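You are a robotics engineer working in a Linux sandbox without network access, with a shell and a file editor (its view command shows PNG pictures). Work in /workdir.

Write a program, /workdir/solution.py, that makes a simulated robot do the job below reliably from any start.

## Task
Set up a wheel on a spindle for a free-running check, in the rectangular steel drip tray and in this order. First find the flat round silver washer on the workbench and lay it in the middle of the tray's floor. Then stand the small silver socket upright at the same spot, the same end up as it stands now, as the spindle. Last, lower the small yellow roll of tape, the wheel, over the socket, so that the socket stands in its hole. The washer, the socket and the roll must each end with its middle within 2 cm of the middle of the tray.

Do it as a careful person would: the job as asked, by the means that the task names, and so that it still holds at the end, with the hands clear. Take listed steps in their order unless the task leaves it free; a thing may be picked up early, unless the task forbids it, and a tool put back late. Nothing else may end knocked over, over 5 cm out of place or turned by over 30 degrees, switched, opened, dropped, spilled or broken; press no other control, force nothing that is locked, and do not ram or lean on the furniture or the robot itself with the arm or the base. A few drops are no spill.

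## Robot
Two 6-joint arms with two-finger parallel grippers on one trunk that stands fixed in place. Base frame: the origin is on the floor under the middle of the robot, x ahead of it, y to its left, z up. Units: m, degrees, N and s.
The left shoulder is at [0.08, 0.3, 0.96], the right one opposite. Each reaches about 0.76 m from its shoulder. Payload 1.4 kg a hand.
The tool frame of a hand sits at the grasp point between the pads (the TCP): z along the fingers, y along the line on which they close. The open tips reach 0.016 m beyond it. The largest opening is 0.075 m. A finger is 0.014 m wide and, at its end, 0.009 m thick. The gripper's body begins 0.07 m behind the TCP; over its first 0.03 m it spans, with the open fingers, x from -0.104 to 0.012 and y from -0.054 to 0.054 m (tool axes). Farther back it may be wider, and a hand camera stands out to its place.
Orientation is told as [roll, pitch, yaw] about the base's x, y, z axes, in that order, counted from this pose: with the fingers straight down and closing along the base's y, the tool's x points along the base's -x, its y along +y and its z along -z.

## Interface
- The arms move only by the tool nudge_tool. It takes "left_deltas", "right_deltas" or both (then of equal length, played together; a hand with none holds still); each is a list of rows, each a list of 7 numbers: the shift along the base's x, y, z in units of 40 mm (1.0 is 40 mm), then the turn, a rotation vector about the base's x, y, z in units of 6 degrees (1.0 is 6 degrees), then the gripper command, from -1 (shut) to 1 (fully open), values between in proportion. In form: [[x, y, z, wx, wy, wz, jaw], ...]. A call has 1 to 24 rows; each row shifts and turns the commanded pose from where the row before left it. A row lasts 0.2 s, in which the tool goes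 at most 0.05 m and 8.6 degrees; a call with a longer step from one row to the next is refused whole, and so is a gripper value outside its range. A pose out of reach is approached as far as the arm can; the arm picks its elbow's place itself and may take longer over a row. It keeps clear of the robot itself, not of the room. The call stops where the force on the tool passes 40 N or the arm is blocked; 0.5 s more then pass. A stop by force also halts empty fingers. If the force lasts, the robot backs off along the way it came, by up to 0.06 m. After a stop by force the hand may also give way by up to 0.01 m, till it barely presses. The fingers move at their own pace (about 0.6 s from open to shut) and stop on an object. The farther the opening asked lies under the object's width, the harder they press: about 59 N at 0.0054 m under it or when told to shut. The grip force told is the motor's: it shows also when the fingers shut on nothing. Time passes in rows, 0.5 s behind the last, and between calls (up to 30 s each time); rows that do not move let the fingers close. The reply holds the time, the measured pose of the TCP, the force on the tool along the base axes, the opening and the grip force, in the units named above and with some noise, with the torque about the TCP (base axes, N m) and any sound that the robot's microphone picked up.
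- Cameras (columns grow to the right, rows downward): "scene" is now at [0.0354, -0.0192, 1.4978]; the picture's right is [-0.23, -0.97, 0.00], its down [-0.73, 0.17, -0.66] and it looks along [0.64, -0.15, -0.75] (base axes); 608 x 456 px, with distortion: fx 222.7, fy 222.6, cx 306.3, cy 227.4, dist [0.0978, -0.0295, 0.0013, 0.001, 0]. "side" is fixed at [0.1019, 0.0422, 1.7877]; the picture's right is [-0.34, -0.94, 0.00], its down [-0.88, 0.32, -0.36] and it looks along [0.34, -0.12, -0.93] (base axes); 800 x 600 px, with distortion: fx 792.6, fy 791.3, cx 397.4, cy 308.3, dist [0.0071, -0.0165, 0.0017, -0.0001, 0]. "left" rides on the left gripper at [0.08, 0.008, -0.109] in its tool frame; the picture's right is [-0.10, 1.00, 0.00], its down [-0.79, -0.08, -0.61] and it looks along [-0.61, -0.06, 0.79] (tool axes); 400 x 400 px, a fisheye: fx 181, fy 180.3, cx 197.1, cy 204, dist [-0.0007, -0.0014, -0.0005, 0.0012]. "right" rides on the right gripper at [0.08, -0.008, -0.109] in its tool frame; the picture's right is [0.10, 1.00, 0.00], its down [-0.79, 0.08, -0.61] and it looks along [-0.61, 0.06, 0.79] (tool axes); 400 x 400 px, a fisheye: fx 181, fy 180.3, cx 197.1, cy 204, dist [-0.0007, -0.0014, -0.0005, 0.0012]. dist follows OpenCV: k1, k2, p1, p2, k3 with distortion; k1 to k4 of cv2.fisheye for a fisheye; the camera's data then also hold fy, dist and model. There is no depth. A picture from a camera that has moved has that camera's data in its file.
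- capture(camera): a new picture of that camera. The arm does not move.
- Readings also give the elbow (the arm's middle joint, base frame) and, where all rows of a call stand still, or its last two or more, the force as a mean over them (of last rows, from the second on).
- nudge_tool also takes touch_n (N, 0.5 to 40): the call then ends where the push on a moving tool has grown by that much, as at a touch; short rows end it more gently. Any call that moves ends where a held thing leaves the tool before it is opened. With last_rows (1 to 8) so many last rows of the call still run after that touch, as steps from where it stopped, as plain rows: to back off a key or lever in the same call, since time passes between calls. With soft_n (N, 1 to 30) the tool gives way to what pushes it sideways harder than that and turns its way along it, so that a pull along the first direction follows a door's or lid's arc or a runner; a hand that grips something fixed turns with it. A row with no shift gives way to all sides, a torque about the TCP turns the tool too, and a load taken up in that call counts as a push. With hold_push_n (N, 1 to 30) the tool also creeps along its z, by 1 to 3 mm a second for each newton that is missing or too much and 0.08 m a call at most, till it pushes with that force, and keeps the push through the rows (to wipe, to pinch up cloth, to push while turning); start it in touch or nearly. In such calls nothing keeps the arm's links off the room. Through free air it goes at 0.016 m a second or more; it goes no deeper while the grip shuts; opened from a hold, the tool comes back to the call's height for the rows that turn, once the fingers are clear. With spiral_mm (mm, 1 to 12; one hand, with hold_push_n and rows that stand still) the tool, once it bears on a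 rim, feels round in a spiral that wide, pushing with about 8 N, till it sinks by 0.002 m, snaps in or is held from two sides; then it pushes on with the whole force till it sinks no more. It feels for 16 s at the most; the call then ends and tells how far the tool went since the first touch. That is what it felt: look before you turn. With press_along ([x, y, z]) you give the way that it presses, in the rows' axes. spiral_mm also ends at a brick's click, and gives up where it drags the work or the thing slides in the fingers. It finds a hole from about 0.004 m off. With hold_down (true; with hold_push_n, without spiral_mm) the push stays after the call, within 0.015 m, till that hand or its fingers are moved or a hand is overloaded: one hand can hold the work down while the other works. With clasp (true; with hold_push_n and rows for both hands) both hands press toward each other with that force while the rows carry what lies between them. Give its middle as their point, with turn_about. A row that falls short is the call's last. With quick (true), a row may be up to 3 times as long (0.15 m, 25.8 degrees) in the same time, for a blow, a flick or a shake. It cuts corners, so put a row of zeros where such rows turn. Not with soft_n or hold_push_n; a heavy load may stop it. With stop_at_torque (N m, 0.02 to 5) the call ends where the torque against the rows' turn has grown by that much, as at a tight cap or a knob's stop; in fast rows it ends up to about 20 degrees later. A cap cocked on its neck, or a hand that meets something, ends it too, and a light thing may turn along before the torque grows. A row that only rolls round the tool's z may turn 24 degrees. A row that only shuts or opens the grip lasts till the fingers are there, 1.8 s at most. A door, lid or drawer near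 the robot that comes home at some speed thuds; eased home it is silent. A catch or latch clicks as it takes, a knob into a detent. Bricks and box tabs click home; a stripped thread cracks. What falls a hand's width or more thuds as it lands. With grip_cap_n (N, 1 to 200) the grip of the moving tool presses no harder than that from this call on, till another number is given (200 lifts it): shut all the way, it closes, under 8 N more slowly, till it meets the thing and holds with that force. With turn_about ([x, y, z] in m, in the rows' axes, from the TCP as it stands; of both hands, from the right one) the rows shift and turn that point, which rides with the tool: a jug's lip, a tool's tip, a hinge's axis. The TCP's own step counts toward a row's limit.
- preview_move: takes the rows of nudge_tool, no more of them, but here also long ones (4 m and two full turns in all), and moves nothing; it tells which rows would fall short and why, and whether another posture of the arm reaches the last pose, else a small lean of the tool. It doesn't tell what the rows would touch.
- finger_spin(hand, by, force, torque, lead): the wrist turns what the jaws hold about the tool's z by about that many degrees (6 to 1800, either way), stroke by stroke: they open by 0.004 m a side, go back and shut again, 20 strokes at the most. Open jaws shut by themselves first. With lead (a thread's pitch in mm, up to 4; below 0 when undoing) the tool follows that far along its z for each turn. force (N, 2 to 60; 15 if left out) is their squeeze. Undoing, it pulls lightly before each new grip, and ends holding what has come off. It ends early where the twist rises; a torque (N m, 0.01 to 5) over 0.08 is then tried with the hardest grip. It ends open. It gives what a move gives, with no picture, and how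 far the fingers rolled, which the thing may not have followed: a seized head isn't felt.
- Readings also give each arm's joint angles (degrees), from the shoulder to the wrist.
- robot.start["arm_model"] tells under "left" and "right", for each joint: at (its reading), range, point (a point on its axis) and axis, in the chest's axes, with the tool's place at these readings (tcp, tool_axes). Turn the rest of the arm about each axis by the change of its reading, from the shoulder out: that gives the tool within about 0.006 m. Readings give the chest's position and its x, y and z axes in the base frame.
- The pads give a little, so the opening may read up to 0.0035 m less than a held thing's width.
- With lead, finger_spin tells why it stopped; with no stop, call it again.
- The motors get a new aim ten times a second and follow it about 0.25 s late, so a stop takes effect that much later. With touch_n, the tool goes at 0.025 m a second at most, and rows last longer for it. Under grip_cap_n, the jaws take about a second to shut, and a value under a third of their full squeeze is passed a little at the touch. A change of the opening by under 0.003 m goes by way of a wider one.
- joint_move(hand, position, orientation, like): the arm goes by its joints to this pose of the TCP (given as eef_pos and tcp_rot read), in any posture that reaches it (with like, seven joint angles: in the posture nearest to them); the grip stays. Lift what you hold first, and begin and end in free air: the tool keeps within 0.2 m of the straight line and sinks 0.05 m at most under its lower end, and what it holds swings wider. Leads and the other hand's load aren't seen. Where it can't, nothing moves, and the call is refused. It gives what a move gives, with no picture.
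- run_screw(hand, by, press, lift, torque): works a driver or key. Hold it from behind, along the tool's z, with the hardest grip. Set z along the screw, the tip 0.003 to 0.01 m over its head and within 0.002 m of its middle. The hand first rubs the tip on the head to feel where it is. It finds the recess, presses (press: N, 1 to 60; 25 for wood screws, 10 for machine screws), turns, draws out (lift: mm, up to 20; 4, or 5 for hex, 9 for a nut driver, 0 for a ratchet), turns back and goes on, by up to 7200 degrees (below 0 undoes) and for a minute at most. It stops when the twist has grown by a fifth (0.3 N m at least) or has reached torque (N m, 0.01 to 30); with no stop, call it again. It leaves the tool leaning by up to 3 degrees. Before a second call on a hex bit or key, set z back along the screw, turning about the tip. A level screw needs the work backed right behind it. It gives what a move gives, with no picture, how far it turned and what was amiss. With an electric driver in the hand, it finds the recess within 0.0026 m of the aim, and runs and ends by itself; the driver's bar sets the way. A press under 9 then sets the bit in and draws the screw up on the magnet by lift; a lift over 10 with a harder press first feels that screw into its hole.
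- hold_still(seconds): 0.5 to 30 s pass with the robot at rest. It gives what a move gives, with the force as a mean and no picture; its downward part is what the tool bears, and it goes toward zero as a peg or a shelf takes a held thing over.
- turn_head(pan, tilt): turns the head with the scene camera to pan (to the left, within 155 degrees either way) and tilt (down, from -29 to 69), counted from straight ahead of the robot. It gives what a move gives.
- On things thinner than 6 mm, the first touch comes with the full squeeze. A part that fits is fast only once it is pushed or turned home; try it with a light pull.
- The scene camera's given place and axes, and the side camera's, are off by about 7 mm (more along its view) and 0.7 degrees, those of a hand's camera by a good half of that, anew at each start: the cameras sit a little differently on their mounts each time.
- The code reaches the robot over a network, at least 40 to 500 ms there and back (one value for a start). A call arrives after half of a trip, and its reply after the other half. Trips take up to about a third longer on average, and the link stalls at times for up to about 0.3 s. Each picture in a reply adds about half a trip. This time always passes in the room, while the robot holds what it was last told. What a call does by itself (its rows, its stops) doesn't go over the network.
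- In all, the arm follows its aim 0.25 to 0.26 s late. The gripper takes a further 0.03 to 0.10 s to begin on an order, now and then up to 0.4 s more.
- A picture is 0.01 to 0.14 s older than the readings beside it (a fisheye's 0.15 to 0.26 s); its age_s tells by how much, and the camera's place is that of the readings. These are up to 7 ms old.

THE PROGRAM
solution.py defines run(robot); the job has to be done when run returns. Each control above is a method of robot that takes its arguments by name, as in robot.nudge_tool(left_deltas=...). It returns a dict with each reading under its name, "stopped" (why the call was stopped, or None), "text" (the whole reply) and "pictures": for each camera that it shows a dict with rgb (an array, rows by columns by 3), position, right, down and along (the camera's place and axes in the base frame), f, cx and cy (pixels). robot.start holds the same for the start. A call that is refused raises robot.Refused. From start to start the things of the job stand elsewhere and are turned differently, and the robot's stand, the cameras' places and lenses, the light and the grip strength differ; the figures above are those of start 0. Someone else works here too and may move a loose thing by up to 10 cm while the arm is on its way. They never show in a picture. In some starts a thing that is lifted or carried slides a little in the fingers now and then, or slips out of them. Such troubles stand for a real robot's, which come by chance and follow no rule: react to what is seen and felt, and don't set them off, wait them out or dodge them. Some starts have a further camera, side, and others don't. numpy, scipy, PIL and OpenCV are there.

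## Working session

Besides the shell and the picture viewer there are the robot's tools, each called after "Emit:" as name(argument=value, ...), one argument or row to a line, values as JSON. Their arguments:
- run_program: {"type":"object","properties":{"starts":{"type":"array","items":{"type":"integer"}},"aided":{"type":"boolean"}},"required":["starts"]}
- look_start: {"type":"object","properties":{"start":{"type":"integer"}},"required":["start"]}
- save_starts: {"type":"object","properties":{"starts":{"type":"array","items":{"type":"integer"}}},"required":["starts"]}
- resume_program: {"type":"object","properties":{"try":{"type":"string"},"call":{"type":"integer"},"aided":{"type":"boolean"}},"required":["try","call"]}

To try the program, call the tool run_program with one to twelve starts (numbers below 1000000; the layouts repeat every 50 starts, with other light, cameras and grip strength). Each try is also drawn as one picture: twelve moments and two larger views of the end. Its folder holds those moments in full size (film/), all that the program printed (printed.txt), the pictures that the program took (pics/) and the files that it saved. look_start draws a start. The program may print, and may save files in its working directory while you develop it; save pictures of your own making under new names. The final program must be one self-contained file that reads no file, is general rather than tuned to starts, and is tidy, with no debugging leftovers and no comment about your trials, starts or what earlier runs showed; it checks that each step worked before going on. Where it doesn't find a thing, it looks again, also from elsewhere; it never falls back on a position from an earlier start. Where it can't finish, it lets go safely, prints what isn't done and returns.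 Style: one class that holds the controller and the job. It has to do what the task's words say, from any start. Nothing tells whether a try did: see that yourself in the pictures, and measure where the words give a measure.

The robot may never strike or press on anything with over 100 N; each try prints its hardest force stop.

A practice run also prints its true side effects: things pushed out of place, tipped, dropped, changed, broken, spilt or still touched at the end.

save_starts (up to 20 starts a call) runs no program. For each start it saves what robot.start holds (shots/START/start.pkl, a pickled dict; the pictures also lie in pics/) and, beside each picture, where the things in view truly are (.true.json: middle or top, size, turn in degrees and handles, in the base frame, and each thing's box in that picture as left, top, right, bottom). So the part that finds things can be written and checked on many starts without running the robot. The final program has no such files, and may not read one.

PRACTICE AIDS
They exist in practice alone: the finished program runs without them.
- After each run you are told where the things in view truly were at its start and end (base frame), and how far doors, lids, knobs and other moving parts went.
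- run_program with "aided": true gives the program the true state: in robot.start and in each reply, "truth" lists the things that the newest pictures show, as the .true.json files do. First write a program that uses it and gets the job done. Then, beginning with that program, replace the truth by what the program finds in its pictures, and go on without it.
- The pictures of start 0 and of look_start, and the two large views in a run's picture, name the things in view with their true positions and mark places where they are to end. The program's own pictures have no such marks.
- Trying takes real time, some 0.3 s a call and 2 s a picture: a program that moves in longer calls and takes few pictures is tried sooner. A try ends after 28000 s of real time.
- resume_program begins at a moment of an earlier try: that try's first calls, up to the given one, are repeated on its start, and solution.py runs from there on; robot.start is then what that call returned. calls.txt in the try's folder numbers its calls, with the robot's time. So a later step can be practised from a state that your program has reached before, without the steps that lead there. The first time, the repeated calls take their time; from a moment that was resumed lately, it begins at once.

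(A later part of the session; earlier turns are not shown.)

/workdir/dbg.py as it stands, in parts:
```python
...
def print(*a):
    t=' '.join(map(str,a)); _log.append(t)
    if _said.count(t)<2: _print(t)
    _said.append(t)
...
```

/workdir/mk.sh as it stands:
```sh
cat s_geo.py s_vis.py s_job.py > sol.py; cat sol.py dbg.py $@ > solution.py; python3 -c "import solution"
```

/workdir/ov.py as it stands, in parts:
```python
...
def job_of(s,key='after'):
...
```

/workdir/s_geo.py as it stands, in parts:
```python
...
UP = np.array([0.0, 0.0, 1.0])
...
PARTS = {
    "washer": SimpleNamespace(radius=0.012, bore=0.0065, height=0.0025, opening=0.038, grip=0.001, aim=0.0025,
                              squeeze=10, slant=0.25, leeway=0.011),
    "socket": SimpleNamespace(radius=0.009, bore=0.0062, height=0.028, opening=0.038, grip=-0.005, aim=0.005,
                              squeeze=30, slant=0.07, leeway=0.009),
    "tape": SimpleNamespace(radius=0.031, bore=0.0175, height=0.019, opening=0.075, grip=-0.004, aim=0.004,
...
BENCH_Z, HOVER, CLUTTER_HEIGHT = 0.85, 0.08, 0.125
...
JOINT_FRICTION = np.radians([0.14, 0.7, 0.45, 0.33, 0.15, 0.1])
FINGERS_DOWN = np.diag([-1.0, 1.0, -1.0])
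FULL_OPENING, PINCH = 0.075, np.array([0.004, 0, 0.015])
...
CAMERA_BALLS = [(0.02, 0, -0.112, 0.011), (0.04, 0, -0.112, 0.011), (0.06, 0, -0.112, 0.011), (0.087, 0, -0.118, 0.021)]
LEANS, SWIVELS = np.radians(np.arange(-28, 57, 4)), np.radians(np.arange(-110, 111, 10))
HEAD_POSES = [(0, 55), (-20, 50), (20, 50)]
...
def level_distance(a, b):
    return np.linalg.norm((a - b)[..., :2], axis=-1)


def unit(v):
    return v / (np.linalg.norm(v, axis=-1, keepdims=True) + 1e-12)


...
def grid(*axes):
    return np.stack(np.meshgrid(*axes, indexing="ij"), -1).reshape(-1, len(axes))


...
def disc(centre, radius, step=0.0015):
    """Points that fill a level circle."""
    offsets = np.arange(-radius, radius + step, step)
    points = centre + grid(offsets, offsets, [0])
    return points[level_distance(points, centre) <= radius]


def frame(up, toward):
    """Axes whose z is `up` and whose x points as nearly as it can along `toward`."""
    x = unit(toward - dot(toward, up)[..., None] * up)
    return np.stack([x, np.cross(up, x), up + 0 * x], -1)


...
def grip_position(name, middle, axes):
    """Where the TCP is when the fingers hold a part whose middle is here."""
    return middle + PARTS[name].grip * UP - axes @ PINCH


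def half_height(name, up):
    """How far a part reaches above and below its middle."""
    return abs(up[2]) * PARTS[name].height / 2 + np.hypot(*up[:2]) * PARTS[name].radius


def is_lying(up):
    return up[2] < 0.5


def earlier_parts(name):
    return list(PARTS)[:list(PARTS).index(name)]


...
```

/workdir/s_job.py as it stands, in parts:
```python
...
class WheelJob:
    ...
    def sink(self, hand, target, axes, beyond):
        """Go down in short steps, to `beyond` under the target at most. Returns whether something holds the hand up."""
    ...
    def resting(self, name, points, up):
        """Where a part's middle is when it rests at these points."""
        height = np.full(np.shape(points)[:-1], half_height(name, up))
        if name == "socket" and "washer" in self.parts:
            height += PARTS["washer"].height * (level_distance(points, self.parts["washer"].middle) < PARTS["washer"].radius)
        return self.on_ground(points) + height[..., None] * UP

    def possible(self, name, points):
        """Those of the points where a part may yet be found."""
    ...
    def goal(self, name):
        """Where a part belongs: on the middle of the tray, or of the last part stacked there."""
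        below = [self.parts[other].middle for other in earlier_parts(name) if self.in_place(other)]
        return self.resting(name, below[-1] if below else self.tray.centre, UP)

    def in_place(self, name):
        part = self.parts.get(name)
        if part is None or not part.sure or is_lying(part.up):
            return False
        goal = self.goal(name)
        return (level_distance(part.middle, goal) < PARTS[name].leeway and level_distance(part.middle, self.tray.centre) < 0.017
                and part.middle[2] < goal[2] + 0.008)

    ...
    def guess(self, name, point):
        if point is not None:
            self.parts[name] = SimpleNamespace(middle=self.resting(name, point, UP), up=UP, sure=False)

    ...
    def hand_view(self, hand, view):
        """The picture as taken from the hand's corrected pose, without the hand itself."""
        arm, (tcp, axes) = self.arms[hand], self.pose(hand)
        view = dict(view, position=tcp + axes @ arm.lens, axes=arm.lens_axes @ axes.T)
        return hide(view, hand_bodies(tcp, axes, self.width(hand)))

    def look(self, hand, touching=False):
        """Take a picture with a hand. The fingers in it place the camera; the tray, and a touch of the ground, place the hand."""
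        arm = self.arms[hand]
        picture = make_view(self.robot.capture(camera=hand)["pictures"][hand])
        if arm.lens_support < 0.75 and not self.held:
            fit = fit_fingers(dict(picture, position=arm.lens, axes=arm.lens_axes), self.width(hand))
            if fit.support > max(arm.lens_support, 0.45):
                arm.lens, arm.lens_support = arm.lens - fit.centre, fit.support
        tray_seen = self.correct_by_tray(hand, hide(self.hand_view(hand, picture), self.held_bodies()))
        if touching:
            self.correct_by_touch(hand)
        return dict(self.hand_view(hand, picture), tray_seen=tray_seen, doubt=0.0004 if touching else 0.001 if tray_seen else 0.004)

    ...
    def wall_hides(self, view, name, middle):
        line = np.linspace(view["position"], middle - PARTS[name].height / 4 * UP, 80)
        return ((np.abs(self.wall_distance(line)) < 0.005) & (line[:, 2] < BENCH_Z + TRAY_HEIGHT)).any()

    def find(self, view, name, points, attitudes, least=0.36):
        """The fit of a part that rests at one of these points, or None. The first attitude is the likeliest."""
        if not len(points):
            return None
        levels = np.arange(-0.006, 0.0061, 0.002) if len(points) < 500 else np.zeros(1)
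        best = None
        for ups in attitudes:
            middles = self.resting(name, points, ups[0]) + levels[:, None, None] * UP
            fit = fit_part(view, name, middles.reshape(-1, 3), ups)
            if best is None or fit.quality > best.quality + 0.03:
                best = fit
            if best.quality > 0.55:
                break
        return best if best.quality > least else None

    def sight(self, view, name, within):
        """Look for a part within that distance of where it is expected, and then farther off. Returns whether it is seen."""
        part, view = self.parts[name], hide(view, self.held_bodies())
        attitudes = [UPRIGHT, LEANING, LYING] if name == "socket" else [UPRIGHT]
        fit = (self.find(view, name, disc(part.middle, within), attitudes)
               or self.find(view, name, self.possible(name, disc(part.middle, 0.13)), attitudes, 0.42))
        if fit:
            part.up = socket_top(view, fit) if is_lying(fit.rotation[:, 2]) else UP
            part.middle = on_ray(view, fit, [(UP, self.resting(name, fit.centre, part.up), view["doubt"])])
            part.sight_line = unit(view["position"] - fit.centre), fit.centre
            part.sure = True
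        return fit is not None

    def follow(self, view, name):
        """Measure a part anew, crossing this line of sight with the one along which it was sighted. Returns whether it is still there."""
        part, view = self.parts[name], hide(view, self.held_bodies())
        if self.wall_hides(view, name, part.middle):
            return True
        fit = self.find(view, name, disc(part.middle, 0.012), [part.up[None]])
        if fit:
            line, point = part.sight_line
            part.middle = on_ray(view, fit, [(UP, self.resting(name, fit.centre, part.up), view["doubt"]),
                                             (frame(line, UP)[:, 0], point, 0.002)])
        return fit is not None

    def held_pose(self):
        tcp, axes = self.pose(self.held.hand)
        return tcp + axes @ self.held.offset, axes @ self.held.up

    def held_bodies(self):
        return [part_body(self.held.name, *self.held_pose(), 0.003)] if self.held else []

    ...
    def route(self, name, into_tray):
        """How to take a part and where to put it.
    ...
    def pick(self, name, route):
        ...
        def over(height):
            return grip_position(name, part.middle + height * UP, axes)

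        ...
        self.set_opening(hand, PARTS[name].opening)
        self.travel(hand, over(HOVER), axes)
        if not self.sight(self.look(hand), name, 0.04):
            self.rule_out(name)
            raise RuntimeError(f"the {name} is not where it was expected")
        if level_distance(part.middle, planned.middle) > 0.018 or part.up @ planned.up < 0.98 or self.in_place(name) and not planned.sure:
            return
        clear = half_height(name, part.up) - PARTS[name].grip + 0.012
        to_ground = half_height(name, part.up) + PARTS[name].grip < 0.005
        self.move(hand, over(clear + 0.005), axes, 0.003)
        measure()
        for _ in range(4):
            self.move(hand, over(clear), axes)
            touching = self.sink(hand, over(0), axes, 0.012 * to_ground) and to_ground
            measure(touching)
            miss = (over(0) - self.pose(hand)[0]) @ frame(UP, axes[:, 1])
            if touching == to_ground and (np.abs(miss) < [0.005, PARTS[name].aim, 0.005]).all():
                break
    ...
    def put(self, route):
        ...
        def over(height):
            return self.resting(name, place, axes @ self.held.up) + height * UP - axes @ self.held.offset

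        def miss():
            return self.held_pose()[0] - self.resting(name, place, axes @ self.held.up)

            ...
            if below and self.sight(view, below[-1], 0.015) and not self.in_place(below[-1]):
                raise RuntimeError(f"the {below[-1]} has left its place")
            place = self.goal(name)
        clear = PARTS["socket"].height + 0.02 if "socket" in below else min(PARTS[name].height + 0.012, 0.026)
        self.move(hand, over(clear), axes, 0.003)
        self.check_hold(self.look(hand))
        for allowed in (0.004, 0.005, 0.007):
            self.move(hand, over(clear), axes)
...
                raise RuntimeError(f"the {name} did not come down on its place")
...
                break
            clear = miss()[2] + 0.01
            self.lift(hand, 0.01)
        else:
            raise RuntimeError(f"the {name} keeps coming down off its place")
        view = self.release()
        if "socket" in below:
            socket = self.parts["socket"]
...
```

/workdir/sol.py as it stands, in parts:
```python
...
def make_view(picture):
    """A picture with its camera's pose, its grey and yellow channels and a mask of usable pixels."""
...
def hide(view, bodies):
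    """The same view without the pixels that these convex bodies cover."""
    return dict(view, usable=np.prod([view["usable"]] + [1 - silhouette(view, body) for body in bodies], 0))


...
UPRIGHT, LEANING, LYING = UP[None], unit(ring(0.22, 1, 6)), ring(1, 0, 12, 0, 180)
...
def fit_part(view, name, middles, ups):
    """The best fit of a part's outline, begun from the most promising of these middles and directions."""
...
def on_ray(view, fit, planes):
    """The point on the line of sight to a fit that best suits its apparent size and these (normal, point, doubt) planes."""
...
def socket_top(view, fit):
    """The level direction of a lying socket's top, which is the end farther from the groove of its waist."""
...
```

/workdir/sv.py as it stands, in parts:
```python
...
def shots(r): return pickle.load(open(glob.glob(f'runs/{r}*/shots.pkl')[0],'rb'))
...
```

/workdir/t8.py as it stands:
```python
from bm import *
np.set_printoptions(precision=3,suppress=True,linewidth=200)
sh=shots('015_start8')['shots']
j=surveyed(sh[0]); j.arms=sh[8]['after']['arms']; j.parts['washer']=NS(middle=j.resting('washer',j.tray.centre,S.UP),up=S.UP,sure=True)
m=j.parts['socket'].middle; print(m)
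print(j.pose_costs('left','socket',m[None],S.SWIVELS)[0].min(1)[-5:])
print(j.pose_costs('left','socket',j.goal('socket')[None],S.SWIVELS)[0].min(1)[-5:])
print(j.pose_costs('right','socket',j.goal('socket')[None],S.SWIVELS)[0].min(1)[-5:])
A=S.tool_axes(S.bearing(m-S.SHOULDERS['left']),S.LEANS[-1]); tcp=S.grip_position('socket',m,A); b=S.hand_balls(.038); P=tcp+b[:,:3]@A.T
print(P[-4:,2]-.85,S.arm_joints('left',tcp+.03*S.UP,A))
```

View /workdir/v/a.png

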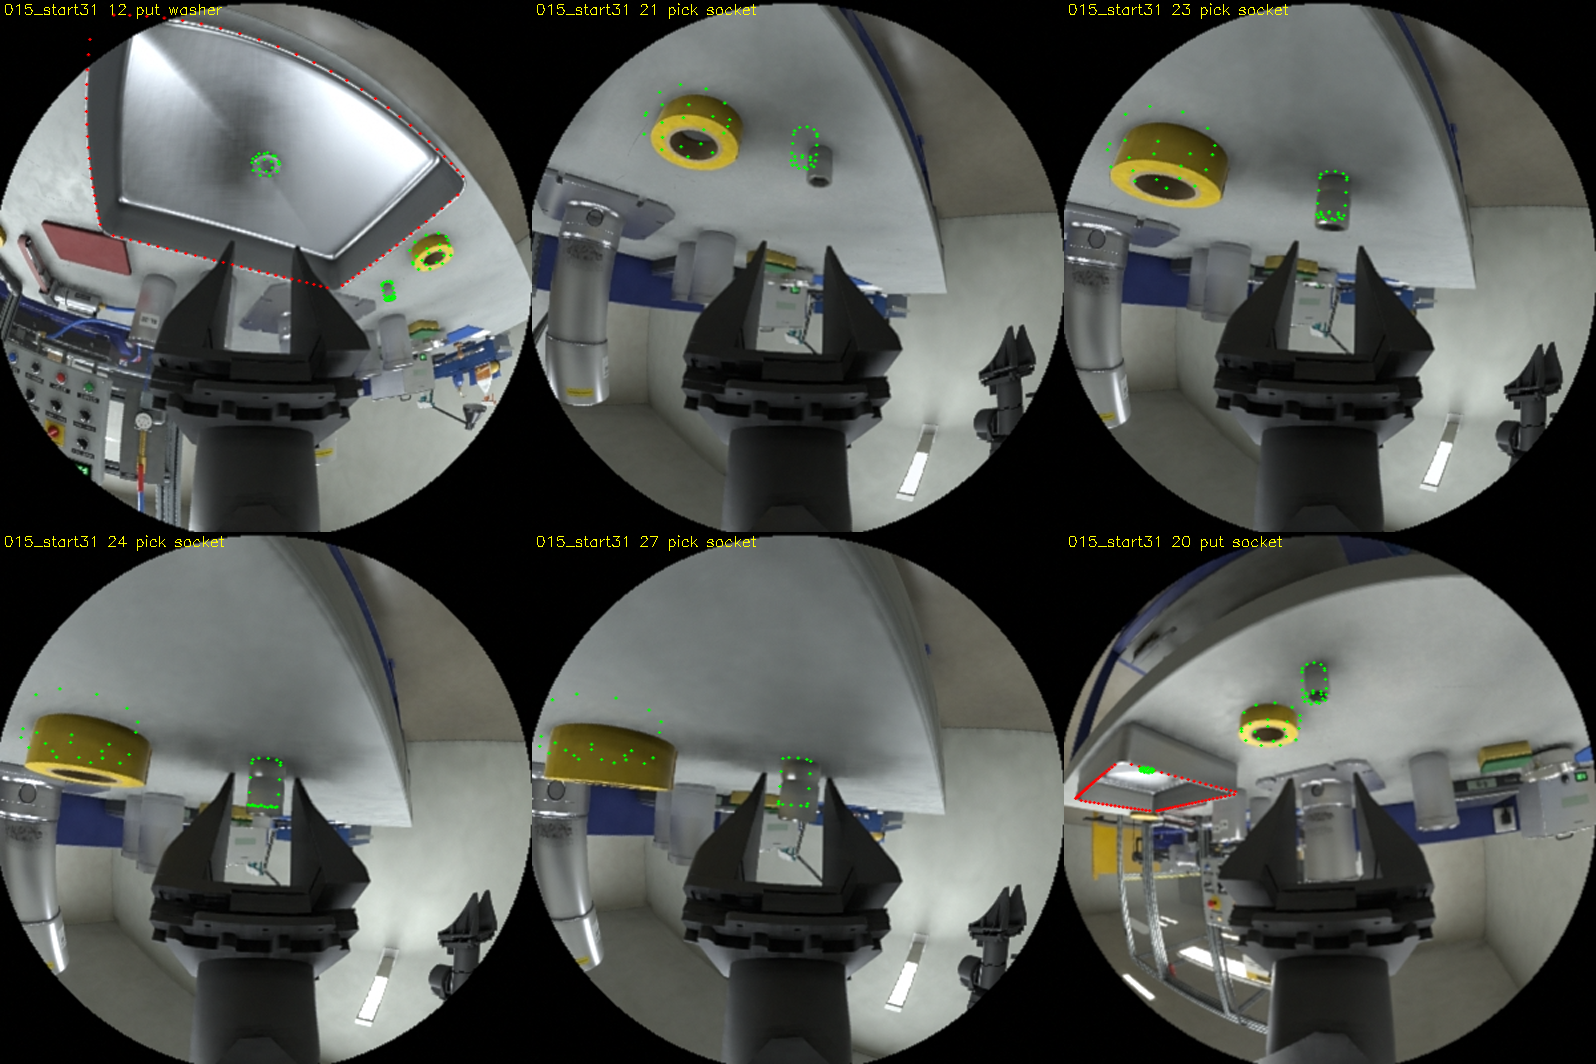

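```bash
cd /workdir && python3 - <<'E'
s=open('s_job.py').read()
def rep(a,b):
    global s
    assert s.count(a)>=1,a
    s=s.replace(a,b)
def cut(a,b,new):
    global s
    i=s.index(a); j=s.index(b,i); s=s[:i]+new+s[j:]
rep('''        return dict(self.hand_view(hand, picture), tray_seen=tray_seen, doubt=0.0004 if touching else 0.001 if tray_seen else 0.004)''',
'''        height_doubt = 0.0004 if touching else 0.001 if tray_seen else 0.007
        return dict(self.hand_view(hand, picture), hand=hand, tray_seen=tray_seen, doubt=height_doubt)''')
cut("    def find(self","    def held_pose",'''    def find(self, view, name, points, attitudes, least=0.36):
        """The fit of a part that rests at one of these points, or None. The first attitude is the likeliest."""
        scales = np.array([1.0] if view["tray_seen"] else [0.84, 0.92, 1, 1.08, 1.16])[:, None, None]
        best = None
        for ups in attitudes if len(points) else []:
            middles = view["position"] + scales * (self.resting(name, points, ups[0]) - view["position"])
            fit = fit_part(view, name, middles.reshape(-1, 3), ups)
            if best is None or fit.quality > best.quality + 0.03:
                best = fit
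            if best.quality > 0.55:
                break
        return best if best and best.quality > least else None

    def locate(self, view, name, fit, planes):
        """Put a part where a fit shows it. It rests on the ground, so what its height is off by is the hand's error."""
        part, arm = self.parts[name], self.arms[view["hand"]]
        rest = self.resting(name, fit.centre, part.up)
        middle = on_ray(view, fit, planes + [(UP, rest, view["doubt"])])
        error = (middle - rest) * UP
        arm.bias, part.middle, part.sighted = arm.bias - error, middle - error, part.sighted - error

    def sight(self, view, name, within):
        """Look for a part within that distance of where it is expected, and then farther off. Returns whether it is seen."""
        part, view = self.parts[name], hide(view, self.held_bodies())
        attitudes = [UPRIGHT, LEANING, LYING] if name == "socket" else [UPRIGHT]
        fit = (self.find(view, name, disc(part.middle, within), attitudes)
               or self.find(view, name, self.possible(name, disc(part.middle, 0.13, 0.002)), attitudes, 0.42))
        if fit:
            part.up = socket_top(view, fit) if is_lying(fit.rotation[:, 2]) else UP
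            part.sighted, part.sure = np.array([view["position"], fit.centre]), True
            self.locate(view, name, fit, [])
        return fit is not None

    def follow(self, view, name):
        """Measure a part from nearer by, crossing this line of sight with the first. Returns whether it is still there."""
        part = self.parts[name]
        if self.wall_hides(view, name, part.middle):
            return True
        across = np.arange(-0.011, 0.0111, 0.001)
        shifts = grid(across, across, np.arange(-0.018, 0.019, 0.006)) @ frame(unit(view["position"] - part.middle), UP).T
        fit = fit_part(view, name, part.middle + shifts, [part.up])
        if fit.quality > 0.36:
            eye, seen = part.sighted
            self.locate(view, name, fit, [(frame(unit(eye - seen), UP)[:, 0], seen, 0.002)])
        return fit.quality > 0.36

''')
rep("return grip_position(name, part.middle + height * UP, axes)","return grip_position(name, part.middle, axes) + height * UP")
rep('''        to_ground = half_height(name, part.up) + PARTS[name].grip < 0.005
''','''        to_ground = name == "washer"
''')
rep('''        below = [self.parts[other].middle for other in earlier_parts(name) if self.in_place(other)]
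        return self.resting(name, below[-1] if below else self.tray.centre, UP)''','''        below = [self.parts[other].middle for other in earlier_parts(name) if self.in_place(other)]
        away = (below[-1] - self.tray.centre) * [1, 1, 0] if below else np.zeros(3)
        return self.resting(name, self.tray.centre + away - unit(away) * min(np.linalg.norm(away) / 3, 0.003), UP)''')
rep("on the middle of the tray, or of the last part stacked there","on the last part stacked in the tray, a little toward the tray's middle")
rep("level_distance(part.middle, self.tray.centre) < 0.017","level_distance(part.middle, self.tray.centre) < 0.018")
rep('''            if not self.sink(hand, over(0), axes, 0.014) or miss()[2] > 0.024:
                raise RuntimeError(f"the {name} did not come down on its place")
            if np.hypot(*miss()[:2]) < allowed + 0.002 * (name == "washer") or not route.into_tray:''','''            if name == "washer":
                self.sink(hand, over(0.001), axes, 0)
            elif not self.sink(hand, over(0) - CREEP * np.cross(axes[:, 1], UP), axes, 0.014):
                raise RuntimeError(f"the {name} did not meet the ground")
            if miss()[2] > 0.024:
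                raise RuntimeError(f"the {name} came down on something else")
            if np.hypot(*miss()[:2]) < allowed or not route.into_tray:''')
open('s_job.py','w').write(s)
g=open('s_geo.py').read()
g=g.replace('''    """Where the TCP is when the fingers hold a part whose middle is here."""
    return middle + PARTS[name].grip * UP - axes @ PINCH
''','''    """Where the TCP is when the fingers hold a resting part. They take it higher up where the camera would meet the bench."""
    tcp = middle + PARTS[name].grip * UP - axes @ PINCH
    camera_height = (tcp + axes @ CAMERA_BALLS[-1][:3])[..., 2:] - BENCH_Z
    return tcp + np.clip(0.022 - camera_height, 0, PARTS[name].height / 2) * UP
''')
g=g.replace("np.arange(-28, 57, 4)","np.arange(-28, 61, 4)").replace("slant=0.25, leeway=0.011","slant=0.25, leeway=0.009")
g=g.replace("FINGERS_DOWN = ","CREEP = 0.0015  # how far a hand slides forward as it presses down\nFINGERS_DOWN = ")
open('s_geo.py','w').write(g)
E
sed -i 's|self.parts\[name\] = SimpleNamespace(middle=self.resting(name, point, UP), up=UP, sure=False)|self.parts[name] = SimpleNamespace(middle=self.resting(name, point, UP), up=UP, sure=False, sighted=None)|' s_job.py; sh mk.sh; python3 t8.py
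cat > t9.py <<'E'
from hd import *
import time
sh=shots('015_start31')['shots']
j=job_of(sh[21]); j.bench=np.ones((len(S.MAP_X),len(S.MAP_Y)),bool)
for i in (21,23,24):
    j.readings=sh[i]['st']; v=dict(j.hand_view('right',S.make_view(sh[i]['pic'])),hand='right',tray_seen=False,doubt=.007); t=time.time()
    r=j.sight(v,'socket',.04) if i==21 else j.follow(v,'socket')
    print(i,r,j.parts['socket'].middle*1e3,j.arms['right'].bias*1e3,round(time.time()-t,1))
E
python3 t9.py
```

```text
[0.748 0.31  0.864]
[   inf    inf    inf 12.915 14.429]
[1.492 2.631 4.219 8.138 8.858]
[7.983 6.566 6.602 8.877 9.107]
[0.073 0.055 0.038 0.018] (array([ 0.015,  0.99 ,  0.95 ,  0.154,  0.   , -0.   ]), np.float64(0.4840883853589832))
21 True [479.3 199.2 864. ] [  7.    2.3 -12.6] 0.5
23 True [474.4 190.8 864. ] [  7.    2.3 -20. ] 0.2
24 True [474.8 189.3 864. ] [  7.    2.3 -19.8] 0.2
```

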